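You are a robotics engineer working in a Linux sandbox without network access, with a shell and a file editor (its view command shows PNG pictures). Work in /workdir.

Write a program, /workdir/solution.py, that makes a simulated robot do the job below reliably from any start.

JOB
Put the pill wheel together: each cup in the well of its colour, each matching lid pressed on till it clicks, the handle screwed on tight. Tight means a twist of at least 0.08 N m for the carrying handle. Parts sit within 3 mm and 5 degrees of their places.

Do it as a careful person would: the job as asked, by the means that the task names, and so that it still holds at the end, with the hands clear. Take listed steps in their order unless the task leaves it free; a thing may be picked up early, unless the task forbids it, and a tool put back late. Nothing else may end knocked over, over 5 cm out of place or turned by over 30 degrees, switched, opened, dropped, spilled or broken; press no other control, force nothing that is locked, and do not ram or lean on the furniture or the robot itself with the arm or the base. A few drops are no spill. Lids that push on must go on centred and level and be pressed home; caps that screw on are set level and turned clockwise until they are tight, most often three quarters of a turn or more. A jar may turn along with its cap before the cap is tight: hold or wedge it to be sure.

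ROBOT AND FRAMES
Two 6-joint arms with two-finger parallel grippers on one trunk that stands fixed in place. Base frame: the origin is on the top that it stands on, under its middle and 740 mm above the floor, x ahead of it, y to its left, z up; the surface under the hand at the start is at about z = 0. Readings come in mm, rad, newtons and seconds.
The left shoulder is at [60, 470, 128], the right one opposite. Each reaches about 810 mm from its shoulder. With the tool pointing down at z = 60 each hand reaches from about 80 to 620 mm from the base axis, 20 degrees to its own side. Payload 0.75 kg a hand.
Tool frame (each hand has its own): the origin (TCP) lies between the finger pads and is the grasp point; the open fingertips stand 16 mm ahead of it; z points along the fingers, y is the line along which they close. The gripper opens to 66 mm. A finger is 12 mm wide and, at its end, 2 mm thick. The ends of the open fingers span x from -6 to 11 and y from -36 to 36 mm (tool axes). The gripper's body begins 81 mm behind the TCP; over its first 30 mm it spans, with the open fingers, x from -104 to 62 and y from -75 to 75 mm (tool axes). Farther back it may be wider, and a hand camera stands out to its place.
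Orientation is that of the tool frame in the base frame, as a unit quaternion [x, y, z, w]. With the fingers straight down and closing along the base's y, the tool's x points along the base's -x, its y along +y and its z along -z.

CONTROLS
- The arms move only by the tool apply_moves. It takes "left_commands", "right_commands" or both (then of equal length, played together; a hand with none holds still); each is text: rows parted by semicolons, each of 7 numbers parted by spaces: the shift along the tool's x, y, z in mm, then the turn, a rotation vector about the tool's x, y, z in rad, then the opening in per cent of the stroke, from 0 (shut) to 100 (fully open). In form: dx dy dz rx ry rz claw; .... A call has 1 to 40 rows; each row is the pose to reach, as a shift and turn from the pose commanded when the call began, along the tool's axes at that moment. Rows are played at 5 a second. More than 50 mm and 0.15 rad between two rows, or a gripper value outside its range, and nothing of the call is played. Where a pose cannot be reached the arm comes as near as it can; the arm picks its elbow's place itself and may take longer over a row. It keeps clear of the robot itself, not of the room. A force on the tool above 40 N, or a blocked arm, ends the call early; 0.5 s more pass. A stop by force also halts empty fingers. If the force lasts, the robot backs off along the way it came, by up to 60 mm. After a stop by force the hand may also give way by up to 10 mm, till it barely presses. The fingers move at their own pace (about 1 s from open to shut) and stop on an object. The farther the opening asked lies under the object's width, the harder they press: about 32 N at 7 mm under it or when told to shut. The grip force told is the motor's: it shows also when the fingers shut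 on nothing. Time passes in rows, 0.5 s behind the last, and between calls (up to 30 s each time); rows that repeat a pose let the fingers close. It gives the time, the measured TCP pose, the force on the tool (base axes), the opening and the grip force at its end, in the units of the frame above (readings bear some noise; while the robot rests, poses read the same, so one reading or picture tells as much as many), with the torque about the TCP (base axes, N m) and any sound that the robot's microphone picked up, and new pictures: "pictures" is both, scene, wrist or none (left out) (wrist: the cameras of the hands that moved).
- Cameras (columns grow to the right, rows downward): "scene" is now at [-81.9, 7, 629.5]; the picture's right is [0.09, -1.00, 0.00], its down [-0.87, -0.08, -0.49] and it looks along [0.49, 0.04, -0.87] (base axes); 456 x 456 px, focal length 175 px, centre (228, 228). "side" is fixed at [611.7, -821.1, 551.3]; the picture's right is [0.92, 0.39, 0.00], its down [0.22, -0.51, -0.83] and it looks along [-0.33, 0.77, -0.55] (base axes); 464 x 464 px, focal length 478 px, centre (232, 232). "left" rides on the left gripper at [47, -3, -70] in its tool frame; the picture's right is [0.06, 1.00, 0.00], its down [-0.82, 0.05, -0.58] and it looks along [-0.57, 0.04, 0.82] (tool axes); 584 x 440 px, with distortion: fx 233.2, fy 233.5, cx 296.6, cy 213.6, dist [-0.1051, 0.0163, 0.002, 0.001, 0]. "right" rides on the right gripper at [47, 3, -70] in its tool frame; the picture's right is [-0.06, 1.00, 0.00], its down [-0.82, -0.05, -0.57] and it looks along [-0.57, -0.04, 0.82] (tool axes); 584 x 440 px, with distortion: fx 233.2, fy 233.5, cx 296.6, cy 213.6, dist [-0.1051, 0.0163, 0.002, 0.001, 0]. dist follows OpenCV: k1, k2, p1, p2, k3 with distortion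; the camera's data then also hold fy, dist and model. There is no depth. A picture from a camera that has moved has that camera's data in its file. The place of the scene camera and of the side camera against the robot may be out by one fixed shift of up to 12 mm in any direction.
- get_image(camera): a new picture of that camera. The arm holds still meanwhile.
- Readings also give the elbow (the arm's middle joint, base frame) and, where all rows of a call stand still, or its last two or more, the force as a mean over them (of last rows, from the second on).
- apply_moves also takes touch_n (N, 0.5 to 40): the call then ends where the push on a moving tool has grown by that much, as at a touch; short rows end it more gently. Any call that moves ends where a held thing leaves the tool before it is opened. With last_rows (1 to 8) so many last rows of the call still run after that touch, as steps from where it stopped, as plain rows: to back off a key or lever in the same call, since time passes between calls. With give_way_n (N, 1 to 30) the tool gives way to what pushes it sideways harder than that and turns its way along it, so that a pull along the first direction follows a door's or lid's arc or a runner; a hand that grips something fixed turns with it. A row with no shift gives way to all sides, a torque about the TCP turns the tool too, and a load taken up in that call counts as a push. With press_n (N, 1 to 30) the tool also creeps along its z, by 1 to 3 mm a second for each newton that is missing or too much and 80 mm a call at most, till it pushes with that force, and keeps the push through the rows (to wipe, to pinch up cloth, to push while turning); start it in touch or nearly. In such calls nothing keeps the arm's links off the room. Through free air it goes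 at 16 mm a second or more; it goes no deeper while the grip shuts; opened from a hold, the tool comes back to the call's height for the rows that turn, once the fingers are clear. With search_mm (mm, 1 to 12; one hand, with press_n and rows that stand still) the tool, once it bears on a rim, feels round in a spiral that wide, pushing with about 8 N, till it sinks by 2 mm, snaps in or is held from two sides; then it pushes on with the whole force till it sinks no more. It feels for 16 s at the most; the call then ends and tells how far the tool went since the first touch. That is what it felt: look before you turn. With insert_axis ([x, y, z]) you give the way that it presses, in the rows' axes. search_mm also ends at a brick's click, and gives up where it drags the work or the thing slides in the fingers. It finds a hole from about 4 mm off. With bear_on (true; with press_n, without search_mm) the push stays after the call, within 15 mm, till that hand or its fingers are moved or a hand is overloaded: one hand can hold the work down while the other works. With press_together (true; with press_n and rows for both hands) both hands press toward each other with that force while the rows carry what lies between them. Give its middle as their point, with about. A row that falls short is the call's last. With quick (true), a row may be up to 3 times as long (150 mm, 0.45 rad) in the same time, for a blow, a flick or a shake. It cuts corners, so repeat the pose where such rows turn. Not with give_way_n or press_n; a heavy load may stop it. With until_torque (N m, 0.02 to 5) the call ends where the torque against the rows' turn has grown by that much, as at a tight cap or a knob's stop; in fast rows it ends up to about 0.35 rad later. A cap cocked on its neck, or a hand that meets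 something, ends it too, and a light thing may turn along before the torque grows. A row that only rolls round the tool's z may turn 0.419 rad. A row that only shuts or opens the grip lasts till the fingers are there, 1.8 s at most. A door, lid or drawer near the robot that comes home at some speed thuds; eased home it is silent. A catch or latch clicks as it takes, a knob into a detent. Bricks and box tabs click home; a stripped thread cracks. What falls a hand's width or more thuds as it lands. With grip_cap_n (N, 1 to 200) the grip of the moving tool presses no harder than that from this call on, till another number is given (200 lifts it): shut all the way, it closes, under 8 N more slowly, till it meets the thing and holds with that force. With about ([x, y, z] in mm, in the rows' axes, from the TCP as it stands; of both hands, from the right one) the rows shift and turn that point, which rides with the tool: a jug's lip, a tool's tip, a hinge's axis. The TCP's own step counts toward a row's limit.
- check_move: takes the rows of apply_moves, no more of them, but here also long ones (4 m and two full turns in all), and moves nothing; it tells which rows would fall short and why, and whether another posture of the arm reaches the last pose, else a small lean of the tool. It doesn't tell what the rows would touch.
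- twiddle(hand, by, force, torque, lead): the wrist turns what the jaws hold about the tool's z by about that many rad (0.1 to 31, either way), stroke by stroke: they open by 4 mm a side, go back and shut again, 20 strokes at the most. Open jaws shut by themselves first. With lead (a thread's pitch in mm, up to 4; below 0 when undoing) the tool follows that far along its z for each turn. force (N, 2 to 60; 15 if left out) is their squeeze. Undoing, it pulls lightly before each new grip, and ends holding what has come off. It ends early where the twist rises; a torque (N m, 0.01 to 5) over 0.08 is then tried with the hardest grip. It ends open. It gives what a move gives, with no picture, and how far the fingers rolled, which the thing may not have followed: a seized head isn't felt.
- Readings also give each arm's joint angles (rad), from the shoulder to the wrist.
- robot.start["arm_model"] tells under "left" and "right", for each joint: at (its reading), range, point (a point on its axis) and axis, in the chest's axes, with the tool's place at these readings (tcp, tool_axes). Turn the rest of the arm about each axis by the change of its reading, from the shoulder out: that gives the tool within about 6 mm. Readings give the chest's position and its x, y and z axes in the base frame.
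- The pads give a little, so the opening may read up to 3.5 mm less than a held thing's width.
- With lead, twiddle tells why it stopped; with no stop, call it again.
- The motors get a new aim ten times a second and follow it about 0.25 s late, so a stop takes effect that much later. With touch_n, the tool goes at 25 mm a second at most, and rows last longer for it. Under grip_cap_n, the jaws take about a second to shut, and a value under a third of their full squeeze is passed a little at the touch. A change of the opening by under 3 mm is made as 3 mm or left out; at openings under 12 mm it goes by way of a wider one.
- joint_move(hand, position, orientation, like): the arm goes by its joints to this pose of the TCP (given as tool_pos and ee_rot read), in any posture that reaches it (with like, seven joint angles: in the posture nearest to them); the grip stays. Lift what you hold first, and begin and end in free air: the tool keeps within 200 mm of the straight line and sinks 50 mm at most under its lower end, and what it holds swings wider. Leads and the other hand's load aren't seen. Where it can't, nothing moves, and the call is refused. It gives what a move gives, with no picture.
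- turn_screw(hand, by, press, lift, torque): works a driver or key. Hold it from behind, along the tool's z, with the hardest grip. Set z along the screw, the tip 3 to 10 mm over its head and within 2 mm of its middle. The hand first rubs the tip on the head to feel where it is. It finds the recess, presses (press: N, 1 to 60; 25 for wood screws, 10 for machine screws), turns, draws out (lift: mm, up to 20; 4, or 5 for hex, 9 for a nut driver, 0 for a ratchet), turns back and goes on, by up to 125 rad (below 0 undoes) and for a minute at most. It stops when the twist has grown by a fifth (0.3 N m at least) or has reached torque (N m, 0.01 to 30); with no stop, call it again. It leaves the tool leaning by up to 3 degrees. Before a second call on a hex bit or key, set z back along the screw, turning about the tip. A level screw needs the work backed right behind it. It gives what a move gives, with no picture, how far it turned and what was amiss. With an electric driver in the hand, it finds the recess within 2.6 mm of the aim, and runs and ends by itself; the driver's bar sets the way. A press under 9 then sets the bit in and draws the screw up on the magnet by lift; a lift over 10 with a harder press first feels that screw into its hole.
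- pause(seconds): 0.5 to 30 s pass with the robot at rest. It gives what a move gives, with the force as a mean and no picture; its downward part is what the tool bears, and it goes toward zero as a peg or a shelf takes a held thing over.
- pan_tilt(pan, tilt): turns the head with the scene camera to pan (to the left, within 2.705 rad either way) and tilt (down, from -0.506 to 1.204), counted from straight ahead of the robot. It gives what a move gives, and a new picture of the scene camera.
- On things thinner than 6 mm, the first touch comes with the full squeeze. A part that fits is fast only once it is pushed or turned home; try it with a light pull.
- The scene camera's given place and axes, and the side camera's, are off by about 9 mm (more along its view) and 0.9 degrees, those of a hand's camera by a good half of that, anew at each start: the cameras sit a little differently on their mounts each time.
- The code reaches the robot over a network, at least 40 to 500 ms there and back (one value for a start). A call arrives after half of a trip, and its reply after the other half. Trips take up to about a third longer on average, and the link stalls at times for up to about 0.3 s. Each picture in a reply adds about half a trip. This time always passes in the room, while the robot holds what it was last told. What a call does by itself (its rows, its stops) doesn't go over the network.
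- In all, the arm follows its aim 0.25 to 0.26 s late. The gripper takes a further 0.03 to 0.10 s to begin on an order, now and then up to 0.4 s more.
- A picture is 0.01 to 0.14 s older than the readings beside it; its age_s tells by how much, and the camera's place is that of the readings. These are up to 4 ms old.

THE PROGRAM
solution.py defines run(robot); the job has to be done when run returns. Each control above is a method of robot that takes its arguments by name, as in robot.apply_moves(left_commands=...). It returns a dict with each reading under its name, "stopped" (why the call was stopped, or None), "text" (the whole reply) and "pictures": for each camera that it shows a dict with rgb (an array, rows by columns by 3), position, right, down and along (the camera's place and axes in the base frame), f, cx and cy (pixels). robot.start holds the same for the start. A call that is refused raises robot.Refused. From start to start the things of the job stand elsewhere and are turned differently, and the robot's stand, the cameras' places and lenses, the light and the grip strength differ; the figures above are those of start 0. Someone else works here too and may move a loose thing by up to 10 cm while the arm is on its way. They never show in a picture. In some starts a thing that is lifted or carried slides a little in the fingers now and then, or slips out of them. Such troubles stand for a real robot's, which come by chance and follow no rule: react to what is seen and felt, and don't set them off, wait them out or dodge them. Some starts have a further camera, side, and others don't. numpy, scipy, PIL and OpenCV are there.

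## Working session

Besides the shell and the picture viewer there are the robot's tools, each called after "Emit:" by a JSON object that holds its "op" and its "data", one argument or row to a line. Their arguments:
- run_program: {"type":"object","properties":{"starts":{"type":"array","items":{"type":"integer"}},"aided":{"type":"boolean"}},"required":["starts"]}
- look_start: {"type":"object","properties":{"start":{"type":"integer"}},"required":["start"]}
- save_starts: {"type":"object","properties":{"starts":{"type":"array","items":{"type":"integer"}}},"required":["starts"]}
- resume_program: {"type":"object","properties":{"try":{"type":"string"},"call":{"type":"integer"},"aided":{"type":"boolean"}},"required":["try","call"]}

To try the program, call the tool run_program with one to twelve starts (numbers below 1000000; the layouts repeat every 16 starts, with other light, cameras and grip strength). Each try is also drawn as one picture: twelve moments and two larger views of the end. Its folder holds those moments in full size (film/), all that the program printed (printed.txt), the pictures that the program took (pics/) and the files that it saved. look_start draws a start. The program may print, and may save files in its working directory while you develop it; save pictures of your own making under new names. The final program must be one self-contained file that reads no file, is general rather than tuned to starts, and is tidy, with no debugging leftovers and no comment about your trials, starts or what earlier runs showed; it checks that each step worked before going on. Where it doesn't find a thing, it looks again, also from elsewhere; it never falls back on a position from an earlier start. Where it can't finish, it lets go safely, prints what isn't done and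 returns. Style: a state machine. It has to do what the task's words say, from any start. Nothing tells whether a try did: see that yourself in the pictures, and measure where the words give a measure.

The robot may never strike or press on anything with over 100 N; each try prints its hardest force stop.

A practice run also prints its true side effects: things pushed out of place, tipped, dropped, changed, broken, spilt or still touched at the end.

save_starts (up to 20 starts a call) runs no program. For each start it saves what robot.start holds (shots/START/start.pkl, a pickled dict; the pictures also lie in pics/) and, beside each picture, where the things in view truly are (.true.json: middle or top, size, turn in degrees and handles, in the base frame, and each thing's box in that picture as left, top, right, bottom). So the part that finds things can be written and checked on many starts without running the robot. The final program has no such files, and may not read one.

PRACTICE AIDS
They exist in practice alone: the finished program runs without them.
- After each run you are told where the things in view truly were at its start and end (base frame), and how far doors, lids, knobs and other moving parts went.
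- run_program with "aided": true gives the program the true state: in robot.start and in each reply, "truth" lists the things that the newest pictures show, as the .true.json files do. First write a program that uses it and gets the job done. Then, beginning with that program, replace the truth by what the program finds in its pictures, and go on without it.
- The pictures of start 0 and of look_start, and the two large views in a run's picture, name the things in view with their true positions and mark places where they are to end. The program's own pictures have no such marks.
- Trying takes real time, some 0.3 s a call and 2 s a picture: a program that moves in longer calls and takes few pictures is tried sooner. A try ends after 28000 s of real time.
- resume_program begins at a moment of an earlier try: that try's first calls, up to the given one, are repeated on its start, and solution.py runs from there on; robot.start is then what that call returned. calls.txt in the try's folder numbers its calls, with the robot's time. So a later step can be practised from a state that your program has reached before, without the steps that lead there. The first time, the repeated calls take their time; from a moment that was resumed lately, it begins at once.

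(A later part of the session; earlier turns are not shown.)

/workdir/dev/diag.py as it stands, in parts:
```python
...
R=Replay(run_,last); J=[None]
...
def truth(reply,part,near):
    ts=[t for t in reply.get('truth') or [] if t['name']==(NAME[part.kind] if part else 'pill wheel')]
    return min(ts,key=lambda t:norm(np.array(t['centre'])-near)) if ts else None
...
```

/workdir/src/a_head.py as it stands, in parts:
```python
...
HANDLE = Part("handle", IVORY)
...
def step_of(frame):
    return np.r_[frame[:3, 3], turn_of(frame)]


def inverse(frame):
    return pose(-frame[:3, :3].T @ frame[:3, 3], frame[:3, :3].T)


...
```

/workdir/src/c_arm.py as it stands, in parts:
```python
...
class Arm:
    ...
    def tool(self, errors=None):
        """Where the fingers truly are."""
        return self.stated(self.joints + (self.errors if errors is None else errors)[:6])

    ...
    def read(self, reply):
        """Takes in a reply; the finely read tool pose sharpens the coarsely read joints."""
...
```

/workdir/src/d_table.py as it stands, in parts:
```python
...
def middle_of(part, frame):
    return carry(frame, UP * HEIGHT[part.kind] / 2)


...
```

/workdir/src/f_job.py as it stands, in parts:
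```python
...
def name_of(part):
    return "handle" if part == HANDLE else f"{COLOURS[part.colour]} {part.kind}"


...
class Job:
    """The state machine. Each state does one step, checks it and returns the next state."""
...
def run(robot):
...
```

```bash
cd /workdir && cat src/f_job.py
```

```text
# ---------------------------------------------------------------- the job

SQUEEZE = {"cup": 20, "lid": 200, "handle": 200}
ENTRY = {"cup": RING_TOP - PLATE_TOP, "lid": HEIGHT["cup"] - LID_SEAT, "handle": STUD_TOP - PLATE_TOP}
SEATED = {"cup": 3.5, "lid": 4.0, "handle": 7.5}  # how far above home a part may rest once it is in
TIGHT = 0.25  # N m as read, which leaves the needed 0.08 beyond the joints' friction
MOST_TRIES = 10


def name_of(part):
    return "handle" if part == HANDLE else f"{COLOURS[part.colour]} {part.kind}"


def resting_prior(frame):
    """How uncertain the pose of a part is that rests on something level."""
    turn = np.kron(np.eye(2), frame[:3, :3])
    prior = turn.T @ spread(5, 2.5, 0.01, 0.15) @ turn
    prior[5], prior[:, 5], prior[5, 5] = 0, 0, 1e-8
    return prior


def held_prior(grip, kind):
    """How a held part may move: it can slide between the fingers and swing about them."""
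    lever = np.eye(6)
    lever[0, 4], lever[1, 3] = -GRASP_HEIGHT[kind], GRASP_HEIGHT[kind]
    motion = lever @ np.kron(np.eye(2), grip[:3, :3].T) * [2.5, 0.5, 2.5, 0.012, 0.08, 0.012]
    return motion @ motion.T


class Job:
    """The state machine. Each state does one step, checks it and returns the next state."""

    def __init__(self, robot):
        self.robot = robot
        self.arms = [Arm(robot, name) for name in ("left", "right")]
        self.tracker = Tracker(self.arms)
        self.table = Table(self.tracker)
        self.head_shift = None
        self.tries, self.failures = Counter(), []
        self.part = self.move = self.arm = self.grip = self.goal = None
        self.held, self.threaded, self.turned, self.snug = False, False, 0.0, False

    # -- helpers

    def planner(self):
        return Planner(self.arms, self.table, self.part, self.failures)

    def travel(self, arm, joints, look=False):
        """Takes an arm, with what it holds, through free air."""
        if not arm.aim_known:
            arm.jump(arm.joints)
        points = hand_points(max(arm.opening, arm.wanted_opening))
        holding = self.held and arm is self.arm
        if holding:
            points = np.vstack([points, carry(self.grip, lathe(PROFILES[self.part.kind])[::6])])
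        arm.go(*route(arm, joints, self.table.obstacles(), points), look=look)

    def park(self, but=None):
        for arm in self.arms:
            if arm is not but and norm(arm.joints - PARKED) > 0.15:
                self.travel(arm, PARKED)

    def take_arm(self, arm):
        self.park(but=arm)
        self.arm = arm

    def head_picture(self, pan=0.0, tilt=1.05):
        picture = Picture(self.robot.pan_tilt(pan=pan, tilt=tilt)["pictures"]["scene"])
        if self.head_shift is not None:
            picture.frame = pose(self.head_shift) @ picture.frame
        return picture

    def spot_wheel(self):
        """Finds the wheel with the head camera. Returns the picture and the wheel's pose."""
        self.park()
        for pan, tilt in ((0.0, 1.05), (0.3, 0.9), (-0.3, 0.9)):
            picture = self.head_picture(pan, tilt)
            wheel, scores = search_wheel(picture, (300, 0), 300, self.table.fitted)
            if np.median(scores) > 0.15:
                return picture, wheel
        raise Interrupted("the wheel is not in sight")

    def sight_wheel(self, arm, picture):
        """The wheel's pose as a hand camera sees it, or None."""
        fitted = self.table.fitted
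        if self.threaded:
            picture.cover(carry(self.table.seat(HANDLE), lathe([(r + 3, z) for r, z in PROFILES["handle"]])))
        fit = self.tracker.see_wheel(arm, picture, wheel_bodies(fitted))
        if fit is None:
            wheel, scores = search_wheel(picture, self.tracker.wheel()[:2, 3], 120, fitted)
            if np.sum(scores > 0.3) >= 3:
                self.tracker.recentre(arm, wheel)
                fit = self.tracker.see_wheel(arm, picture, wheel_bodies(fitted), (20, 12, 6, 3, 2))
        return fit and fit.frame

    def view_wheel(self, arm, height, roll):
        """Takes a hand camera to where it sees the whole wheel, and looks."""
        centre = self.tracker.wheel()[:3, 3]
        way = centre - arm.shoulder[:3, 3]
        views = [pose(centre + UP * height) @ about_z(bearing(way)) @ pose([-back, 0, 0]) @ about_y(-0.25)
                 @ about_z(roll + turn) @ hand_attitude(0, 0) @ pose([-25, 0, 0])
                 for back in max(0.0, norm(way[:2]) - 560) + np.array([0, 25, 50]) for turn in (0, 0.4, -0.4)]
        obstacles, hand = self.table.obstacles(), hand_points(STROKE)
        usable = (view for view in views
                  if strain(arm, view, 0.47) < np.inf and clearance(carry(view, hand), obstacles) > 25)
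        view = next(usable, None)
        if view is None:
            return None
        self.travel(arm, arm.solve(view), look=True)
        return self.sight_wheel(arm, arm.picture())

    def measure_loose(self):
        """Refines the pose of the part under the hand. Returns whether it is there."""
        part, picture = self.part, self.arm.picture()
        guess = self.table.loose[part]
        fit = fit_outline(picture, guess, resting_prior(guess), [body_of(part)], (14, 8, 4, 2, 2))
        if fit.support < 0.55 or fit.count < 20:
            return False
        self.table.loose[part] = fit.frame
        return True

    def measure_held(self, picture, anew=False):
        """Checks how the part sits in the fingers, and hides it in the picture."""
        arm, part = self.arm, self.part
        if abs(arm.opening - 2 * RADIUS[part.kind] + 1.5) > 4:
            raise Interrupted("the fingers have lost the part")
        fingers = picture.hidden.copy()
        self.table.hide_wells(picture)
        frame, prior, bodies = arm.tool() @ self.grip, held_prior(self.grip, part.kind), [body_of(part)]
        steady = fit_outline(picture, frame, prior / 1e4, bodies, (2,))
        if anew or steady.support < 0.75:
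            fit = max((fit_outline(picture, frame, prior * scale, bodies, reaches)
                       for scale, reaches in ((1, (4, 2, 2)), (4, (24, 14, 8, 4, 2, 2)))),
                      key=lambda fit: fit.support)
            if fit.count >= 15 and fit.support > (0.5 if anew else max(0.7, steady.support + 0.2)):
                self.grip = inverse(arm.tool()) @ fit.frame
        picture.hidden = fingers
        picture.cover(carry(arm.tool() @ self.grip, lathe(PROFILES[part.kind])))

    def aim_at_seat(self):
        """Looks at the held part and the wheel, and sets the goal anew. Returns how far it shifted."""
        picture = self.arm.picture()
        self.measure_held(picture)
        wheel = self.sight_wheel(self.arm, picture)
        if wheel is None:
            return None
        seat = self.table.seat(self.part, wheel)
        spin = bearing((inverse(seat) @ self.goal @ self.grip)[:, 0])
        before, self.goal = self.goal, seat @ about_z(spin) @ inverse(self.grip)
        return norm((self.goal - before)[:3, 3])

    def off_goal(self):
        """From where the held part's foot is to be, to where it is."""
        return ((self.arm.tool() - self.goal) @ self.grip)[:3, 3]

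    def lower(self, heights):
        """Lowers the held part step by step until it rests on something."""
        for height in heights:
            self.arm.reach(raised(self.goal, height), pace=4, free=False)
            if self.off_goal()[2] > height + 2.5:
                break

    def let_go(self, rise, look=False):
        """Opens the fingers and takes the hand up and away."""
        arm = self.arm
        arm.set_fingers(2 * RADIUS[self.part.kind] + 12)
        self.held, tool = False, arm.tool()
        arm.go(arm.solve(raised(tool, 30)), arm.solve(hover(tool, rise)), pace=20, look=look)

    def failed(self, state):
        """Remembers where the hand was when a step failed, so that the next try differs."""
        self.failures.append((self.arm, self.goal))
        return state

    # -- getting to know the table

    def prepare(self):
        for arm in self.arms:
            seen = self.tracker.see_fingers(arm)
            arm.jump(PARKED)
            if not seen:
                self.tracker.see_fingers(arm)
        return self.calibrate

    def calibrate(self):
        picture, wheel = self.spot_wheel()
        self.tracker.place_wheel(wheel)
        self.table.sheets = find_sheets(picture, wheel)
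        for arm in self.arms:
            self.take_arm(arm)
            views = ((130, 0.0), (90, 1.6), (100, -1.2))
            if sum(self.view_wheel(arm, *view) is not None for view in views) < 2:
                raise Interrupted("the hand cameras don't find the wheel")
        picture, wheel = self.spot_wheel()
        shift = (self.tracker.wheel() - wheel)[:3, 3]
        if norm(shift) > 55:
            raise Interrupted("the wheel has been moved")
        self.head_shift = shift
        return self.survey

    def survey(self):
        picture, wheel = self.spot_wheel()
        moved = step_of(inverse(self.tracker.wheel()) @ wheel)
        if norm(moved[:2]) > 15 or abs(moved[5]) > 0.2:
            self.tracker.place_wheel(wheel)
        self.table.sheets = find_sheets(picture, wheel) or self.table.sheets
        self.table.note(picture)
        return self.choose

    def choose(self):
        fitted = self.table.fitted
        for part in PARTS:
            ready = part.kind != "lid" or Part("cup", part.colour) in fitted
            if ready and part not in fitted and self.tries[part] < MOST_TRIES:
                self.part = part
                self.tries[part] += 1
                if part == HANDLE and self.threaded:
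                    return self.regrip
                return self.approach if part in self.table.loose else self.search
        return self.finish

    def search(self):
        """Looks for a missing part from elsewhere."""
        self.park()
        for pan, tilt in ((0.0, 1.2), (0.6, 0.95), (-0.6, 0.95)):
            if self.part in self.table.note(self.head_picture(pan, tilt)):
                return self.approach
        self.tries[self.part] += 3
        return self.survey

    # -- taking a part

    def plan_move(self):
        frame = self.table.loose[self.part]
        self.move = self.planner().move(frame)
        if self.move:
            self.goal = frame @ about_z(self.move.spin) @ inverse(self.move.grip)
        return self.move

    def approach(self):
        part, table = self.part, self.table
        for _ in range(3):
            if not self.plan_move():
                self.tries[part] += 3
                return self.survey
            arm = self.move.arm
            near = norm(step_of(inverse(hover(self.goal, 63)) @ arm.tool()) / ([40] * 3 + [0.6] * 3)) < 1
            if near and _:
                return self.grasp
            self.take_arm(arm)
            arm.wanted_opening = WIDE
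            self.travel(arm, arm.solve(hover(self.goal, 63)), look=True)
            expected = middle_of(part, table.loose[part])
            if part not in table.note(arm.picture(), expected) and not self.measure_loose():
                table.mirages.append((part, expected))
                del table.loose[part]
                return self.survey
        return self.choose

    def grasp(self):
        arm, part, move = self.arm, self.part, self.move
        frame = self.table.loose[part]
        top = carry(frame, lathe(PROFILES[part.kind]))[:, 2].max()
        above = top + 12 - carry(self.goal, FINGERTIP)[2]
        self.travel(arm, arm.solve(raised(self.goal, max(above, 45))))
        for height, pace in ((above, 15), (0, 8), (0, 4)):
            arm.reach(raised(self.goal, height), pace=pace, look=True, free=height > 0)
            if not self.measure_loose():
                return self.failed(self.back_off)
            self.goal = self.table.loose[part] @ about_z(move.spin) @ inverse(move.grip)
            if height == 0 and (np.abs((inverse(self.goal) @ arm.tool())[:3, 3]) < [2, 4, 2]).all():
                break
        arm.set_fingers(0, SQUEEZE[part.kind], look=True)
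        if abs(arm.opening - 2 * RADIUS[part.kind] + 1.5) > 4:
            return self.failed(self.back_off)
        grip = inverse(arm.tool()) @ self.table.loose.pop(part)
        self.grip = pose([0, -carry(grip, UP * GRASP_HEIGHT[part.kind])[1], 0]) @ grip
        self.held = True
        self.measure_held(arm.picture(), anew=True)
        return self.lift

    def lift(self):
        arm = self.arm
        arm.reach(raised(arm.tool(), CARRY_HEIGHT), pace=25, look=True)
        self.measure_held(arm.picture(), anew=True)
        return self.deliver if self.move.spot is None else self.set_down

    def back_off(self):
        """Opens the hand where it is and takes it up, clear of everything."""
        arm = self.arm
        arm.set_fingers(max(arm.opening, 2 * RADIUS[self.part.kind] + 12))
        self.held, tool = False, arm.tool()
        arm.reach(hover(tool, max(85 - tool[2, 3], 35)) if tool[2, 3] < 150 else tool, pace=15, free=False)
        return self.survey

    # -- putting it down

    def set_down(self):
        """Stands the part on the table, for the other hand or for a better grip."""
        arm, part, spot = self.arm, self.part, self.move.spot
        cost, self.goal = self.planner().placing(arm, self.grip, spot, travel=1.0)
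        if cost == np.inf:
            return self.put_aside
        self.travel(arm, arm.solve(hover(self.goal, CARRY_HEIGHT)), look=True)
        picture, frame = arm.picture(), self.goal @ self.grip
        self.measure_held(picture)
        self.table.note(picture, spot[:3, 3])
        self.table.loose.pop(part, None)
        if clearance(carry(frame, lathe(PROFILES[part.kind])), self.table.obstacles()) < 15:
            return self.put_aside
        self.goal = frame @ inverse(self.grip)
        arm.go(arm.solve(raised(self.goal, 45)), arm.solve(raised(self.goal, 10)), pace=12)
        self.lower((4, 1, -2, -5))
        self.table.loose[part] = frame
        self.let_go(CARRY_HEIGHT)
        return self.choose

    def put_aside(self):
        """Finds a free spot for a held part that can't go where it was meant to."""
        self.tries[self.part] += 1
        upright = (self.arm.tool() @ self.grip)[2, 2] > 0.7
        rests = [np.eye(4)] if upright else [lying(self.part.kind, 0) @ about_z(spin) for spin in (0, np.pi)]
        cost, spot = self.planner().best_spot(self.arm, self.grip, self.arm.tool()[:3, 3], rests)
        if cost == np.inf or self.tries[self.part] > MOST_TRIES + 3:
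            return self.back_off
        self.move = self.move._replace(spot=spot)
        return self.set_down

    def deliver(self):
        """Carries the part over its place in the wheel."""
        arm, rise = self.arm, CARRY_HEIGHT - seat_of(self.part)[2]
        for _ in range(4):
            cost, self.goal = self.planner().placing(arm, self.grip, None, travel=1.0)
            if cost == np.inf:
                break
            self.travel(arm, arm.solve(hover(self.goal, rise)), look=True)
            shift = self.aim_at_seat()
            if shift is None:
                self.tracker.place_wheel(self.spot_wheel()[1])
            elif shift < 15:
                return self.insert
        return self.put_aside

    def insert(self):
        arm, kind = self.arm, self.part.kind
        entry, rise = ENTRY[kind], CARRY_HEIGHT - seat_of(self.part)[2]
        arm.reach(raised(self.goal, max(rise - 12, entry + 16)), pace=15)
        for _ in range(4):
            arm.reach(raised(self.goal, entry + 9), pace=10, look=True)
            shift = self.aim_at_seat()
            if shift is None or shift > 8:
                break
            for height in (entry + 6, entry + 4, entry + 3):
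                arm.reach(raised(self.goal, height), pace=4)
                if norm(self.off_goal()[:2]) < 0.8:
                    break
            self.lower((entry - 3, 3, 0, -3))
            if self.off_goal()[2] < SEATED[kind]:
                return {"cup": self.release, "lid": self.press, "handle": self.screw}[kind]
            arm.reach(raised(self.goal, entry + 16), pace=10, free=False)
        arm.reach(raised(arm.tool(), CARRY_HEIGHT - (arm.tool() @ self.grip)[2, 3]), pace=15)
        self.tries[self.part] += 1
        return self.failed(self.deliver if self.tries[self.part] % 2 else self.put_aside)

    def press(self):
        """Pushes the lid down, harder and harder, until it clicks."""
        arm = self.arm
        rest, joints, arm.clicked = arm.aim, arm.joints, False
        for newtons in np.arange(4, 40, 2.5):
            if arm.play([rest + arm.push(newtons, joints)] * 2) or arm.clicked or norm(arm.force) > 34:
                break
        arm.play(arm.rows(arm.aim, rest, 30))
        return self.release

    def release(self):
        arm, part = self.arm, self.part
        self.let_go(CARRY_HEIGHT, look=True)
        self.table.fitted.add(part)
        self.sight_wheel(arm, arm.picture())
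        if part.kind == "lid" and not arm.clicked:
            print("no click", name_of(part))
        return self.choose

    # -- the handle

    def turn_handle(self, angle, step, newtons, **options):
        """Turns the held handle clockwise, pressing the wheel onto the table. Returns whether it stopped."""
        arm = self.arm
        tool = arm.tool()
        axis = pose(carry(tool @ self.grip, UP * GRASP_HEIGHT["handle"]))
        path = [turned_about(axis, -share, tool) for share in np.arange(step, angle + step / 2, step)]
        stopped = arm.follow(path, newtons, **options)
        self.turned += np.unwrap([0.0] + [-a for a in np.arange(step, angle + step / 2, step)])[-1] * 0
        return stopped

    def room_to_turn(self):
        arm, planner = self.arm, self.planner()
        tool = arm.tool()
        axis = pose(carry(tool @ self.grip, UP * GRASP_HEIGHT["handle"]))
        angle, roll = 0.0, arm.joints[5]
        while angle < 5.6:
            ahead = turned_about(axis, -angle - 0.1, tool)
            if planner.cost(arm, ahead, 35) > 25 or arm.solve(ahead)[5] < roll - 1:
                break
            angle, roll = angle + 0.1, arm.solve(ahead)[5]
        return angle

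    def screw(self):
        """One stroke, which ends early where the twist begins to rise."""
        arm = self.arm
        self.threaded = True
        angle = self.room_to_turn()
        if self.snug:
            return self.tighten
        roll = arm.joints[5] - arm.joints[0]
        stopped = self.turn_handle(angle, 0.08, 5, until_torque=0.06)
        self.turned += arm.joints[5] - arm.joints[0] - roll
        if stopped and "torque" not in stopped:
            raise Interrupted(stopped)
        if stopped:
            return self.tighten
        return self.next_stroke

    def tighten(self):
        """Turns on in small steps until the twist is well over what is needed."""
        arm = self.arm
        self.snug = True
        room = min(self.room_to_turn(), 0.6)
        tool, start, joints = arm.tool(), arm.aim, arm.joints
        axis = pose(carry(tool @ self.grip, UP * GRASP_HEIGHT["handle"]))
        pressed = start + arm.push(8, joints)
        for angle in np.arange(0, room, 0.02):
            arm.play([pressed + arm.solve(turned_about(axis, -angle, tool)) - joints] * 2)
            if arm.torque[2] > TIGHT:
                arm.play(arm.rows(arm.aim, start + arm.joints - joints, 30))
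                self.let_go(45, look=True)
                self.table.fitted.add(HANDLE)
                return self.choose
        self.snug = room < 0.6
        return self.next_stroke

    def next_stroke(self):
        arm = self.arm
        arm.go(arm.joints, free=False)
        self.let_go(35)
        if self.turned > 40:
            self.tries[HANDLE] = MOST_TRIES
            return self.choose
        return self.regrip

    def regrip(self):
        """Takes hold of the handle on the wheel for the next stroke."""
        for _ in range(4):
            stroke = self.planner().best_stroke()
            if stroke.cost == np.inf:
                return self.survey
            arm = stroke.arm
            self.take_arm(arm)
            arm.wanted_opening = 2 * RADIUS["handle"] + 16
            expected = self.table.seat(HANDLE)
            self.travel(arm, arm.solve(hover(stroke.tool, 35)), look=True)
            wheel = self.sight_wheel(arm, arm.picture())
            if wheel is None:
                return self.survey
            shift = (self.table.seat(HANDLE, wheel) - expected)[:3, 3]
            if norm(shift) < 15:
                break
        self.goal, self.grip = raised(pose(shift) @ stroke.tool, 2), inverse(stroke.tool) @ expected
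        arm.reach(raised(self.goal, 22), pace=12)
        arm.reach(self.goal, pace=6)
        arm.set_fingers(0, SQUEEZE["handle"])
        if abs(arm.opening - 2 * RADIUS["handle"] + 1.5) > 4:
            self.threaded = False
            return self.back_off
        self.held = True
        return self.screw

    # -- trouble and the end

    def recover(self):
        """After a move that ended early."""
        self.tries["recover"] += 1
        if self.tries["recover"] > 30:
            return None
        if self.head_shift is None:
            return self.calibrate
        arm = self.arm
        if self.held and not self.threaded and abs(arm.opening - 2 * RADIUS[self.part.kind] + 1.5) < 4:
            low = (arm.tool() @ self.grip)[2, 3]
            arm.reach(raised(arm.tool(), max(CARRY_HEIGHT - low, 5)), pace=15, free=False)
            return self.failed(self.put_aside)
        return self.failed(self.back_off)

    def finish(self):
        self.park()
        return None


def run(robot):
    job = Job(robot)
    state = job.prepare
    while state:
        try:
            state = state()
        except (Interrupted, robot.Refused) as trouble:
            print(f"Interrupted in {state.__name__}: {trouble}")
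            state = job.recover
    missing = [name_of(part) for part in PARTS if part not in job.table.fitted]
    print("Not done: " + ", ".join(missing) if missing else "The pill wheel is put together.")
```

```bash
cd /workdir && cat dev/logger.py dev/replay.py dev/diag.py dev/d.sh dev/show.py dev/slides.py dev/moves.py dev/scr.py; ls runs | tail -30; ls dev
```

```text
# ---- development only
import pickle as _pickle, traceback as _traceback, time as _time
class _Logged:
    def __init__(self, robot):
        self._robot, self.start, self.Refused, self.log = robot, robot.start, robot.Refused, []
        self.log.append(("start", {}, robot.start))
    def __getattr__(self, name):
        method = getattr(self._robot, name)
        def call(**kw):
            try:
                reply = method(**kw)
            except self._robot.Refused as e:
                self.log.append((name, kw, {"refused": str(e)})); raise
            slim = dict(reply)
            if reply.get("pictures"):
                slim["pictures"] = {k: {**v, "rgb": cv2.imencode(".png", v["rgb"])[1]} for k, v in reply["pictures"].items()}
            self.log.append((name, kw, slim))
            return reply
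        return call
_trace = []
_STATES = "prepare calibrate survey choose search approach grasp lift back_off set_down put_aside deliver insert press release screw tighten next_stroke regrip recover finish inspect tamp verify".split()
def _wrap(name):
    original = getattr(Job, name)
    def state(self):
        if name != "choose":
            _trace.append("%d t%.0f %s %s %s" % (len(self.robot.log), next((r["t"] for _, _, r in reversed(self.robot.log) if "t" in r), 0), name, self.part and name_of(self.part), self.arm and self.arm.name))
        return original(self)
    state.__name__ = name
    setattr(Job, name, state)
for _name in _STATES:
    if hasattr(Job, _name): _wrap(_name)
_run = run
def run(robot):
    logged = _Logged(robot)
    t0 = _time.process_time()
    try:
        _run(logged)
    except Exception:
        print(_traceback.format_exc())
    finally:
        _pickle.dump(logged.log, open("log.pkl", "wb"))
        open("trace.txt", "w").write("\n".join(_trace) + "\n")
        print("calls", len(logged.log), "cpu %.0f" % (_time.process_time() - t0), dict(Counter(s.split()[2] for s in _trace)))
import pickle, cv2, numpy as np
class End(BaseException): pass
class Refused(Exception): pass
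def load(run):
    L=pickle.load(open(f'/workdir/runs/{run}/log.pkl','rb'))
    return L
def full(r):
    r=dict(r)
    if r.get('pictures'):
        r['pictures']={k:({**v,'rgb':cv2.imdecode(v['rgb'],1)} if v['rgb'].ndim<3 else v) for k,v in r['pictures'].items()}
    return r
class Replay:
    Refused=Refused
    def __init__(s,run,stop=None):
        s.L=load(run); s.start=s.L[0][2]; s.i=0; s.stop=stop
    def __getattr__(s,name):
        def call(**kw):
            s.i+=1
            if s.i>=len(s.L) or (s.stop and s.i>s.stop): raise End('end')
            n,k,r=s.L[s.i]
            if n!=name: raise End(f'diverged at {s.i}: {name} vs {n}')
            if 'refused' in r: raise Refused(r['refused'])
            return full(r)
        return call
"""diag.py RUN first last : replay and print what the program believed against the truth"""
import sys; sys.path.insert(0,'dev')
from replay import *
run_=sys.argv[1]; first=int(sys.argv[2]); last=int(sys.argv[3])
src=open(f'runs/{run_}/solution.py').read().split('# ---- development only')[0]
exec(src)
np.set_printoptions(precision=1,suppress=True,linewidth=200,floatmode='fixed')
R=Replay(run_,last); J=[None]
def out(s):
    if R.i>=first: sys.stderr.write(s+'\n')
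_i=Job.__init__
def init(self,r): J[0]=self; _i(self,r)
Job.__init__=init
NAME={'cup':'pill cup','lid':'pill cup lid','handle':'carrying handle'}
def truth(reply,part,near):
    ts=[t for t in reply.get('truth') or [] if t['name']==(NAME[part.kind] if part else 'pill wheel')]
    return min(ts,key=lambda t:norm(np.array(t['centre'])-near)) if ts else None
_p=Arm.play
def play(self,commands,*a,**k):
    r=_p(self,commands,*a,**k); j=J[0]
    s='%3d %s n%2d tool %s F %s op %.1f'%(R.i,self.name[0],len(commands),self.tool()[:3,3],self.force,self.opening)
    if j.held and j.goal is not None:
        f=self.tool()@j.grip
        s+=' off %s tilt %s'%(j.off_goal(),np.degrees(f[:2,2]))
        t=truth(self.reply,j.part,middle_of(j.part,f)); w=truth(self.reply,None,np.zeros(3))
        if t and w:
            W=pose([*w['centre'][:2],0])@about_z(np.radians(w['yaw']-90))
            s+=' TRUE mid-seat %s est-true %s'%(np.array(t['centre'])-carry(W,seat_of(j.part)+UP*HEIGHT[j.part.kind]/2),middle_of(j.part,f)-t['centre'])+' tt %s W %s %s'%(t['tilt'],w['centre'][:2],w['yaw'])
    if self.reply.get('heard'): s+=' heard %s'%self.reply['heard']
    out(s+' '+(r or '')); return r
Arm.play=play
_f=fit_outline
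def fit_outline(picture,guess,prior,bodies,reaches,ground=None):
    f=_f(picture,guess,prior,bodies,reaches,ground); st=step_of(inverse(guess)@f.frame)
    out('       fit %s r%d sup %.2f n %d step %s %s'%('wheel' if len(bodies)>1 else 'part',reaches[0],f.support,f.count,st[:3],np.degrees(st[3:])))
    return f
for n in "prepare calibrate survey search approach grasp lift back_off set_down put_aside deliver insert press release screw tighten next_stroke regrip recover finish inspect tamp verify".split():
    if hasattr(Job,n):
        def mk(n,o):
            def st(self): out('== %s %s'%(n,self.part and name_of(self.part))); return o(self)
            st.__name__=n; return st
        setattr(Job,n,mk(n,getattr(Job,n)))
if __name__=='__main__':
    try: run(R)
    except BaseException as e: print(repr(e))
#!/bin/bash
python3 dev/diag.py "$@" 2>&1 | sed -e 's/tool //; s/TRUE mid-seat/T/; s/est-true/e/; s/ W \[.*\] [-0-9.]* / /; s/  */ /g; s/\[ /[/g' | cut -c1-190
"""show.py RUN out cols scale call... : pictures of these calls (centre crop if scale>1)"""
import sys; sys.path.insert(0,'dev')
from replay import *
from mont import mont
L=load(sys.argv[1]); ims=[];lab=[]; z=float(sys.argv[4])
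for c in map(int,sys.argv[5:]):
    for k,v in (full(L[c][2]).get('pictures') or {}).items():
        im=v['rgb'][...,::-1].copy()
        if z>1 and k!='scene':
            h,w=int(220/z),int(292/z); cy=int(np.clip(215,h,440-h)); im=im[cy-h:cy+h,292-w:292+w]
        ims.append(np.ascontiguousarray(im)); lab.append(f'{c} {k}')
mont(ims,sys.argv[2],int(sys.argv[3]),z,lab)
"""slides.py RUN...: how the held part truly moves against the (estimated) tool, and loose things that move by themselves"""
import sys,subprocess
if len(sys.argv)>2:
    for r in sys.argv[1:]: subprocess.run([sys.executable,__file__,r])
    sys.exit()
sys.argv+=['99999','99999']
__name__='x'
exec(open('dev/diag.py').read())
print('==',run_)
last={}; ref=[None]
_p2=Arm.play
def play2(self,commands,*a,**k):
    r=_p2(self,commands,*a,**k); j=J[0]; tr=self.reply.get('truth') or []
    if j.held and self is j.arm:
        f=self.tool()@j.grip; t=truth(self.reply,j.part,middle_of(j.part,f))
        if t:
            e=middle_of(j.part,f)-t['centre']; tilt=np.degrees(np.arccos(f[2,2]))
            if ref[0] is not None and (norm(e-ref[0])>4.5 or abs(tilt-t['tilt'])>3.5):
                print(' %d %s est-true %s (was %s) tilt est %.0f true %d %s'%(R.i,name_of(j.part),e,ref[0],tilt,t['tilt'],r or ''))
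            ref[0]=e
    else: ref[0]=None
    return r
Arm.play=play2
_m=Job.measure_held
def mh(self,p,anew=False,**k):
    g=self.grip; r=_m(self,p,anew,**k); d=step_of(inverse(g)@self.grip)
    if norm(d[:3])>1.5 or norm(d[3:])>0.035: print(' %d %s regrip%s %s %s'%(R.i,name_of(self.part),' anew'*anew,d[:3],np.degrees(d[3:])))
    return r
Job.measure_held=mh
try: run(R)
except BaseException as e: print(repr(e))
"""moves.py RUN...: things that moved between two replies while no hand was near"""
import sys; sys.path.insert(0,'dev')
from replay import *
for run in sys.argv[1:]:
    L=load(run); print('==',run); known=[]
    for i,(n,k,r) in enumerate(L):
        tr=r.get('truth')
        if not tr: continue
        hands=[np.array(r[h+'_tool_pos']) for h in ('left','right')]
        for t in tr:
            c=np.array(t['centre']); same=[q for q in known if q['name']==t['name']]
            d=[np.linalg.norm(np.array(q['centre'])-c) for q in same]
            if same and min(d)>8 and i>0:
                near=min(np.linalg.norm(h-c) for h in hands); w=min(r[h+'_gripper_width'] for h in ('left','right'))
                if near>45 or t['name']=='pill wheel':
                    gone=[q['centre'] for q in same if min(np.linalg.norm(np.array(q['centre'])-u['centre']) for u in tr)>8]
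                    print(' call',i,t['name'],gone,'->',t['centre'],'tilt',t['tilt'],'hand %.0f away'%near,[h.round().tolist() for h in hands if np.linalg.norm(h-c)==near])
        known=tr if len(tr)>=len(known) else known
        if r.get('stopped') and 'torque' not in r['stopped']: print(' call',i,'STOP',r['stopped'][:100])
import sys; sys.path.insert(0,'dev')
from replay import *
run=sys.argv[1]; L=load(run); T=[l.split() for l in open(f'runs/{run}/trace.txt')]
st={int(t[0]):t for t in T}; first=min(int(t[0]) for t in T if t[2]=='screw'); cur=None; out=''
for i in range(first,len(L)):
    n,k,r=L[i]
    if i in st:
        cur=st[i]; out+='\n%d %s %s:'%(i,cur[2],cur[-1]) if cur[2] in('screw','tighten') else ''
    if cur[2] in ('screw','tighten') and 'truth' in r:
        h=cur[-1]; H=[t for t in r['truth'] if 'handle' in t['name']]; W=[t for t in r['truth'] if 'wheel' in t['name']]
        s=' %.2f'%r[h+'_torque'][2]
        if i in st or i+1 in st or cur[2]=='screw': s+='(y%d z%d w%d F%.0f q%.2f%s)'%(H[0]['yaw'],H[0]['centre'][2],W[0]['yaw'],r[h+'_contact_force'][2],r[h+'_joint angles'][6],' STOP' if r['stopped'] else '')
        out+=s
print(out)
009_start0
010_start0
011_start0
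012_start0
013_start0
014_start0
014_start1
014_start2
014_start3
014_start4
014_start5
014_start6
014_start7
015_start10
015_start11
015_start12
015_start13
015_start14
015_start15
015_start8
015_start9
016_start0
017_start1
017_start2
017_start3
017_start4
017_start5
017_start6
018_start3
018_start4
a.png
an1.py
an2.py
an3.py
an4.py
an5.py
an6.py
an7.py
an8.py
b.png
build.sh
c1.py
cal.pkl
d.sh
data.py
diag.py
e1.py
e2.py
e3.py
e4.py
e5.py
fing.py
h1.py
hue.py
kin.py
lag1.py
lag2.py
lag3.py
lagdata.py
lib.py
logger.py
m_left_0.png
m_left_1.png
m_left_2.png
m_left_3.png
m_right_0.png
m_right_1.png
m_right_2.png
m_right_3.png
m_scene_0.png
m_scene_1.png
m_scene_2.png
m_scene_3.png
m_side_0.png
m_side_1.png
m_side_2.png
m_side_3.png
mont.py
moves.py
r1.py
replay.py
scr.py
show.py
slides.py
t1.py
t2.py
t3.py
t4.py
t5.py
t6.py
vis0.py
wheelcal.py
xs.pkl
```

View /workdir/start0/pics/000_scene.png

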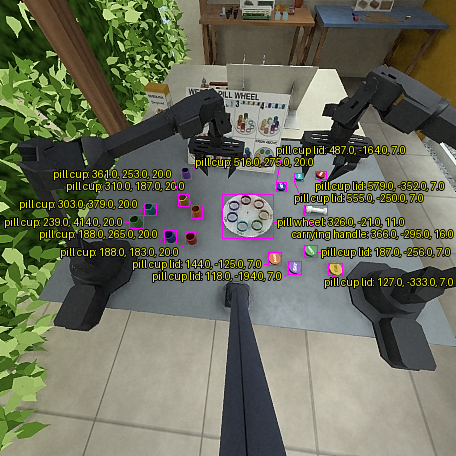

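```bash
cd /workdir && cat src/[a-z]_*.py > solution.py && cp -r src src_v1 && cat dev/e5.py && cat runs/018_start3/printed.txt | head -120
```

```text
np.set_printoptions(precision=1,suppress=True,linewidth=200,floatmode='fixed')
_insert = Job.insert
PARTS_ORDER = [Part("cup",0), Part("lid",0)]
def choose(self):
    for part in PARTS_ORDER:
        if part not in self.table.fitted and self.tries[part] < 3:
            self.part = part; self.tries[part] += 1
            return self.approach
    return None
Job.choose = choose
def tr(self):
    T = self.arm.reply["truth"]; f = middle_of(self.part, self.arm.tool() @ self.grip)
    t = min((t for t in T if t["name"] == {"cup":"pill cup","lid":"pill cup lid"}[self.part.kind]), key=lambda t: norm(t["centre"] - f))
    w = [t for t in T if t["name"] == "pill wheel"][0]
    return "z%.0f tt%d W%s" % (t["centre"][2] - HEIGHT[self.part.kind]/2 - seat_of(self.part)[2], t["tilt"], [int(v) for v in w["centre"][:2]] + [int(w["yaw"])])
def insert(self):
    arm, kind = self.arm, self.part.kind
    entry = ENTRY[kind]
    if self.tries[("x", kind)]: return _insert(self)
    self.tries[("x", kind)] = 1
    lines = []
    arm.reach(raised(self.goal, entry + 25), pace=15)
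    for k, (r, a) in enumerate([(r, a) for r in (1.2, 2.0) for a in np.arange(6) * np.pi / 3]):
        arm.reach(raised(self.goal, entry + 16), pace=10, free=False)
        arm.reach(raised(self.goal, entry + 9), pace=10, look=True)
        self.aim_at_seat()
        g = pose([r * np.cos(a), r * np.sin(a), 0]) @ self.goal
        arm.reach(raised(g, entry + 4), pace=4)
        arm.reach(raised(g, entry + 0.5), pace=3)
        s = "%s r%.1f above %s" % (kind, r, self.off_goal())
        def down(mm):
            arm.play(arm.rows(arm.aim, arm.aim + arm.solve(raised(arm.tool(), -mm)) - arm.joints, 1.0, eased=False))
        for n in range(5):
            down(2.0)
            if arm.force[2] > 5 or self.off_goal()[2] < entry - 6: break
        s += " -> %s F%.1f %s" % (self.off_goal(), arm.force[2], tr(self))
        if self.off_goal()[2] > entry - 6:
            rest, tool = arm.aim, arm.tool()
            for amp in (0, 3, 6):
                path = [rest + arm.solve(pose([amp * np.cos(b), amp * np.sin(b), 0]) @ tool) - arm.solve(tool) for b in np.arange(12) * np.pi / 4]
                arm.play(path + [rest])
                s += "\n      amp%d %s F%.1f %s" % (amp, self.off_goal(), arm.force[2], tr(self))
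                if arm.force[2] < 3.5:
                    down(2.0); down(1.5); rest = arm.aim
                    s += " | %s F%.1f" % (self.off_goal(), arm.force[2])
                if self.off_goal()[2] < entry - 6: break
        lines.append(s)
    open("exp_%s.txt" % kind, "w").write("\n".join(lines) + "\n")
    arm.reach(raised(self.goal, entry + 25), pace=10, free=False)
    return self.insert
Job.insert = insert
no click red lid
Not done: red cup, orange cup, yellow cup, green cup, teal cup, blue cup, purple cup, orange lid, yellow lid, green lid, teal lid, blue lid, purple lid, handle
calls 356 cpu 14 {'prepare': 1, 'calibrate': 1, 'survey': 1, 'approach': 2, 'grasp': 2, 'lift': 2, 'deliver': 2, 'insert': 4, 'put_aside': 1, 'set_down': 1, 'press': 1, 'release': 1}
```

```bash
cd /workdir && cat runs/017_start3/trace.txt | head -70; cat dev/t5.py dev/lib.py dev/t3.py
```

```text
1 t0 prepare None None
3 t4 calibrate None None
13 t51 survey None right
14 t52 approach red cup right
15 t57 grasp red cup left
19 t64 lift red cup left
20 t66 deliver red cup left
21 t70 insert red cup left
30 t83 release red cup left
32 t87 approach orange cup left
33 t91 grasp orange cup left
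37 t98 lift orange cup left
38 t100 deliver orange cup left
39 t104 insert orange cup left
46 t114 release orange cup left
48 t118 approach yellow cup left
49 t122 grasp yellow cup left
53 t130 lift yellow cup left
54 t132 deliver yellow cup left
55 t136 insert yellow cup left
62 t146 release yellow cup left
64 t150 approach green cup left
65 t153 grasp green cup left
67 t156 back_off green cup left
69 t159 survey green cup left
71 t165 approach green cup left
72 t169 grasp green cup left
76 t177 lift green cup left
77 t179 deliver green cup left
78 t182 insert green cup left
87 t195 release green cup left
89 t199 approach teal cup left
90 t203 grasp teal cup left
94 t211 lift teal cup left
95 t213 deliver teal cup left
96 t216 insert teal cup left
105 t229 release teal cup left
107 t234 approach blue cup left
108 t237 grasp blue cup left
112 t244 lift blue cup left
113 t246 deliver blue cup left
114 t252 insert blue cup left
130 t274 release blue cup left
132 t278 approach purple cup left
133 t282 grasp purple cup left
137 t290 lift purple cup left
138 t292 deliver purple cup left
139 t298 insert purple cup left
146 t310 release purple cup left
148 t314 approach red lid left
150 t324 grasp red lid right
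154 t332 lift red lid right
155 t333 deliver red lid right
156 t338 insert red lid right
163 t348 press red lid right
168 t353 release red lid right
170 t356 approach orange lid right
171 t360 grasp orange lid right
175 t368 lift orange lid right
176 t370 deliver orange lid right
177 t373 insert orange lid right
190 t391 press orange lid right
194 t395 release orange lid right
196 t399 approach yellow lid right
197 t402 grasp yellow lid right
201 t408 lift yellow lid right
202 t410 deliver yellow lid right
203 t414 insert yellow lid right
219 t437 press yellow lid right
223 t441 release yellow lid right
exec(open('dev/lib.py').read())
import time,json
sys.path.insert(0,'dev'); from replay import *
NAME={'cup':'pill cup','lid':'pill cup lid','handle':'carrying handle'}
for r in SURVEYS:
    D=pics(r); d=[d for d in D if d['cam']=='scene'][0]; p=P(d); job=Job(Replay(r))
    for a in job.arms: a.joints=PARKED.copy()
    W,sc=search_wheel(p,(290,0),260,set()); tw=np.array(thing(d,'pill wheel')[0]['centre'],float)
    sh=pose(np.r_[tw[:2]-W[:2,3],0]); p.frame=sh@p.frame; job.tracker.place_wheel(sh@W); tb=job.table; tb.sheets=find_sheets(p,sh@W); tb.note(p)
    out=[]; t0=time.time()
    for part in PARTS:
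        job.part=part; s=''
        for k in range(4):
            m=job.plan_move()
            if not m: s+='NONE'; break
            s+='%s%d/%d'%(m.arm.name[0],round(np.degrees(np.arctan2(-m.grip[0,2],-m.grip[2,2])*-1)),m.cost)
            if m.spot is None: break
            s+='>'; tb.loose[part]=m.spot
        out.append(s); tb.fitted.add(part); tb.loose.pop(part)
    tb.fitted.discard(HANDLE); st=job.planner().best_stroke()
    print(r[9:],' '.join(out),'stroke',st.arm.name,'%.1f lean %.2f'%(st.angle,np.arccos(-st.tool[2,2])),'%.0fs'%(time.time()-t0))
import pickle,glob,sys,numpy as np,cv2
for f in ('a_head','b_vision','c_arm','d_table','e_plan','f_job'): exec(open(f'/workdir/src/{f}.py').read())
np.set_printoptions(precision=1,suppress=True,linewidth=200)
def pics(run): return pickle.load(open(f'/workdir/runs/{run}/pics.pkl','rb'))
def P(d):
    p=Picture(d['data'],d['frame'])
    if d['frame'] is not None: p.hide_fingers(d['tool'],d['opening'])
    return p
def thing(d,name): return [t for t in d['truth'] if t['name']==name]
SURVEYS=[f'014_start{s}' for s in range(8)]+[f'015_start{s}' for s in range(8,16)]
def tile(ims,cols,out):
    h=max(i.shape[0] for i in ims); w=max(i.shape[1] for i in ims); rows=-(-len(ims)//cols)
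    M=np.zeros((rows*h,cols*w,3),np.uint8)
    for k,i in enumerate(ims): M[k//cols*h:k//cols*h+i.shape[0],k%cols*w:k%cols*w+i.shape[1]]=i
    cv2.imwrite(out,M[...,::-1])
def crop(img,c,half,z):
    return cv2.warpAffine(img,np.float32([[z,0,z*(half-c[0])],[0,z,z*(half-c[1])]]),(int(2*half*z),)*2,flags=cv2.INTER_CUBIC)
exec(open('dev/lib.py').read())
import time
NAME={'cup':'pill cup','lid':'pill cup lid','handle':'carrying handle'}
class TT:
    def wheel(s): return s.W
def truth(D,part):
    d=[d for d in D if d['cam']=='scene'][0]
    return np.array(thing(d,NAME[part.kind])[max(part.colour,0)]['centre'],float)
for r in SURVEYS:
    t0=time.time(); D=pics(r)
    d=[d for d in D if d['cam']=='scene'][0]; p=P(d)
    W,sc=search_wheel(p,(290,0),260,set()); tw=np.array(thing(d,'pill wheel')[0]['centre'],float)
    sh=pose(np.r_[tw[:2]-W[:2,3],0]); p.frame=sh@p.frame
    T=TT(); T.W=sh@W; tb=Table(T); tb.sheets=find_sheets(p,T.W)
    seen=tb.note(p)
    e=[norm(middle_of(k,f)-truth(D,k)) for k,f in tb.loose.items()]
    print(r[4:],'w%.2f'%np.median(sc),[np.r_[h[:,0].min(),h[:,1].min(),h[:,1].max()].tolist() for h in tb.sheets],len(seen),'max %.0f'%max(e),'%.1fs'%(time.time()-t0),end=' | ')
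    hd=tb.loose[HANDLE][:3,2]
    for d in D:
        if d['cam']=='scene': continue
        t0=time.time(); seen=tb.note(P(d),d['tool'][:3,3])
        e=[norm(middle_of(k,tb.loose[k])-truth(D,k)) for k in seen]
        print('%d%s:%.0f%s'%(len(seen),'h'*(HANDLE in seen),max(e+[0]),'L'*sum(tb.loose[k][2,2]<0.9 for k in seen if k!=HANDLE)),end=' ')
    print('dir %.2f'%(hd@tb.loose[HANDLE][:3,2]),'%.1fs'%(time.time()-t0))
```

```bash
cd /workdir && cat > dev/held.py <<'EOF'
"""held.py RUN: supports of the held fits, and the true tilt"""
import sys
sys.argv+=['99999','99999']
__name__='x'
exec(open('dev/diag.py').read())
rec=[]
_f2=fit_outline
def fit_outline(p,g,prior,b,reaches,ground=None):
    f=_f2(p,g,prior,b,reaches,ground); rec.append(f); return f
_m=Job.measure_held
def mh(self,p,anew=False,**k):
    rec.clear(); g=self.grip; r=_m(self,p,anew,**k); d=step_of(inverse(g)@self.grip)
    f=self.arm.tool()@self.grip; t=truth(self.arm.reply,self.part,middle_of(self.part,f))
    if self.part==HANDLE or self.part.colour in (2,5):
        print(R.i,name_of(self.part),'A' if anew else '-',' '.join('%.2f/%d'%(x.support,x.count) for x in rec),d[:3],np.degrees(d[3:]),'tilt %.0f true %s'%(np.degrees(np.arccos(f[2,2])),t and t['tilt']))
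    return r
Job.measure_held=mh
try: run(R)
except BaseException as e: print(repr(e))
EOF
for r in 017_start1 017_start4; do python3 dev/held.py $r > /tmp/h_$r.txt 2>&1 & done; wait; cat /tmp/h_017_start1.txt /tmp/h_017_start4.txt | cut -c1-150
```

```text
59 yellow cup A 1.00/72 1.00/72 1.00/72 [ 0.0 -0.0  0.0] [-0.1 -0.5  0.0] tilt 0 true 0
60 yellow cup A 1.00/72 1.00/72 1.00/72 [ 0.0  0.0 -0.0] [ 0.0 -0.0  0.0] tilt 1 true 0
61 yellow cup - 1.00/20 [0.0 0.0 0.0] [0.0 0.0 0.0] tilt 0 true 1
63 yellow cup - 1.00/7 [0.0 0.0 0.0] [0.0 0.0 0.0] tilt 0 true 1
110 blue cup A 0.97/69 1.00/71 1.00/71 [ 0.0 -0.1  0.6] [-0.3 -0.7  0.0] tilt 1 true 0
111 blue cup A 0.99/70 0.97/69 0.97/69 [ 0.1 -0.0 -0.1] [-0.0 -0.0 -0.0] tilt 1 true 0
112 blue cup - 0.65/32 0.65/32 0.65/32 [0.0 0.0 0.0] [0.0 0.0 0.0] tilt 0 true 1
114 blue cup - 0.97/30 [0.0 0.0 0.0] [0.0 0.0 0.0] tilt 0 true 1
187 yellow lid A 0.97/74 0.99/75 0.99/75 [ 0.3  0.1 -0.1] [ 0.4 -0.8 -0.0] tilt 1 true 0
188 yellow lid A 1.00/76 1.00/76 1.00/76 [-0.1 -0.1  0.1] [-0.0  0.1  0.0] tilt 1 true 0
189 yellow lid - 0.93/25 [0.0 0.0 0.0] [0.0 0.0 0.0] tilt 0 true 1
191 yellow lid - 1.00/24 [0.0 0.0 0.0] [0.0 0.0 0.0] tilt 0 true 1
197 yellow lid - 0.96/22 [0.0 0.0 0.0] [0.0 0.0 0.0] tilt 0 true 3
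202 yellow lid - 0.35/8 1.00/23 1.00/22 [-0.7 -0.2 -0.1] [-0.8  1.5  0.0] tilt 2 true 5
276 blue lid A 1.00/77 0.99/76 0.99/76 [-0.2  0.1  0.2] [0.4 0.2 0.0] tilt 0 true 0
277 blue lid A 0.95/73 0.99/76 0.99/76 [ 0.1 -0.1 -0.3] [-0.1 -0.2 -0.0] tilt 0 true 0
278 blue lid - 0.96/27 [0.0 0.0 0.0] [0.0 0.0 0.0] tilt 0 true 1
280 blue lid - 0.96/24 [0.0 0.0 0.0] [0.0 0.0 0.0] tilt 0 true 1
319 handle A 0.88/119 0.89/120 0.88/119 [-0.0 -0.2 -0.0] [-0.1 -0.1  0.0] tilt 89 true 89
320 handle A 0.90/122 0.91/124 0.42/55 [ 0.1  0.0 -0.1] [0.0 0.2 0.0] tilt 89 true 89
321 handle - 0.81/110 [0.0 0.0 0.0] [0.0 0.0 0.0] tilt 0 true 1
333 handle A 0.87/59 0.94/65 0.93/64 [ 0.3  0.2 -0.2] [ 0.2 -0.4 -0.0] tilt 0 true 1
334 handle A 0.90/62 0.90/62 0.91/63 [ 0.0  0.1 -0.0] [ 0.1 -0.0 -0.0] tilt 0 true 0
336 handle - 0.80/52 [0.0 0.0 0.0] [0.0 0.0 0.0] tilt 0 true 0
338 handle - 0.76/35 [0.0 0.0 0.0] [0.0 0.0 0.0] tilt 0 true 0
The pill wheel is put together.
102 yellow cup A 1.00/88 1.00/88 1.00/88 [-0.0  0.2  0.1] [ 0.1 -0.5  0.0] tilt 1 true 0
103 yellow cup A 0.98/86 0.98/86 0.98/86 [-0.0 -0.0 -0.0] [-0.1  0.1  0.0] tilt 1 true 0
104 yellow cup - 1.00/50 [0.0 0.0 0.0] [0.0 0.0 0.0] tilt 0 true 1
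106 yellow cup - 1.00/39 [0.0 0.0 0.0] [0.0 0.0 0.0] tilt 0 true 1
177 blue cup A 0.50/36 0.97/69 0.97/69 [ 0.5  1.3 -0.1] [ 0.7 -0.2 -0.0] tilt 1 true 0
178 blue cup A 0.99/71 0.99/70 0.99/70 [ 0.1  0.1 -0.1] [ 0.1 -0.1 -0.0] tilt 1 true 0
179 blue cup - 1.00/27 [0.0 0.0 0.0] [0.0 0.0 0.0] tilt 0 true 1
181 blue cup - 0.00/0 1.00/7 1.00/7 [0.0 0.0 0.0] [0.0 0.0 0.0] tilt 0 true 1
296 yellow lid A 0.96/66 0.97/67 0.96/66 [ 0.1 -0.1 -0.2] [-0.0 -2.6  0.0] tilt 3 true 0
297 yellow lid A 1.00/69 1.00/69 1.00/69 [-0.1  0.0  0.0] [-0.1  0.8 -0.0] tilt 2 true 0
298 yellow lid - 1.00/16 [0.0 0.0 0.0] [0.0 0.0 0.0] tilt 0 true 2
300 yellow lid - 1.00/13 [0.0 0.0 0.0] [0.0 0.0 0.0] tilt 0 true 2
357 blue lid A 0.87/58 0.93/63 0.90/61 [ 0.1  0.3 -0.2] [ 3.2 -0.8  0.0] tilt 4 true 0
358 blue lid A 1.00/68 0.99/67 0.99/67 [-0.0 -0.2 -0.1] [-0.6  0.2  0.0] tilt 3 true 0
359 blue lid - 1.00/13 [0.0 0.0 0.0] [0.0 0.0 0.0] tilt 0 true 3
361 blue lid - 1.00/14 [0.0 0.0 0.0] [0.0 0.0 0.0] tilt 0 true 3
398 handle A 0.84/112 0.83/109 0.83/109 [ 0.2 -0.1  0.1] [-0.1 -0.2  0.1] tilt 90 true 89
399 handle A 0.79/104 0.76/100 0.77/100 [ 0.2 -0.0  0.1] [-0.0 -0.0  0.3] tilt 90 true 89
400 handle - 0.82/107 [0.0 0.0 0.0] [0.0 0.0 0.0] tilt 90 true 89
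412 handle A 0.44/57 0.88/112 0.88/113 [-1.3  1.1  0.0] [ 0.8  1.0 -0.1] tilt 91 true 89
413 handle A 0.84/108 0.87/111 0.87/111 [ 0.2 -0.0  0.0] [ 0.1  0.3 -0.0] tilt 92 true 89
414 handle - 0.84/109 [0.0 0.0 0.0] [0.0 0.0 0.0] tilt 90 true 87
434 handle A 0.81/51 0.82/49 0.73/45 [ 0.3  0.2 -0.5] [ 0.3  0.1 -0.0] tilt 90 true 89
435 handle A 0.68/41 0.72/43 0.77/47 [ 0.2  0.1 -2.7] [-1.0  1.0  0.0] tilt 91 true 89
437 handle - 0.48/29 1.00/63 0.69/45 [-0.3 -0.3  3.3] [ 0.6 -0.7  0.0] tilt 1 true 2
449 handle A 0.95/55 0.95/55 0.95/55 [0.3 0.0 0.1] [-0.0 -0.2  0.0] tilt 0 true 0
450 handle A 0.97/56 0.97/56 0.97/56 [ 0.0 -0.0 -0.1] [-0.1  0.0  0.0] tilt 0 true 0
452 handle - 0.88/30 [0.0 0.0 0.0] [0.0 0.0 0.0] tilt 0 true 0
454 handle - 0.93/37 [0.0 0.0 0.0] [0.0 0.0 0.0] tilt 0 true 0
The pill wheel is put together.
```

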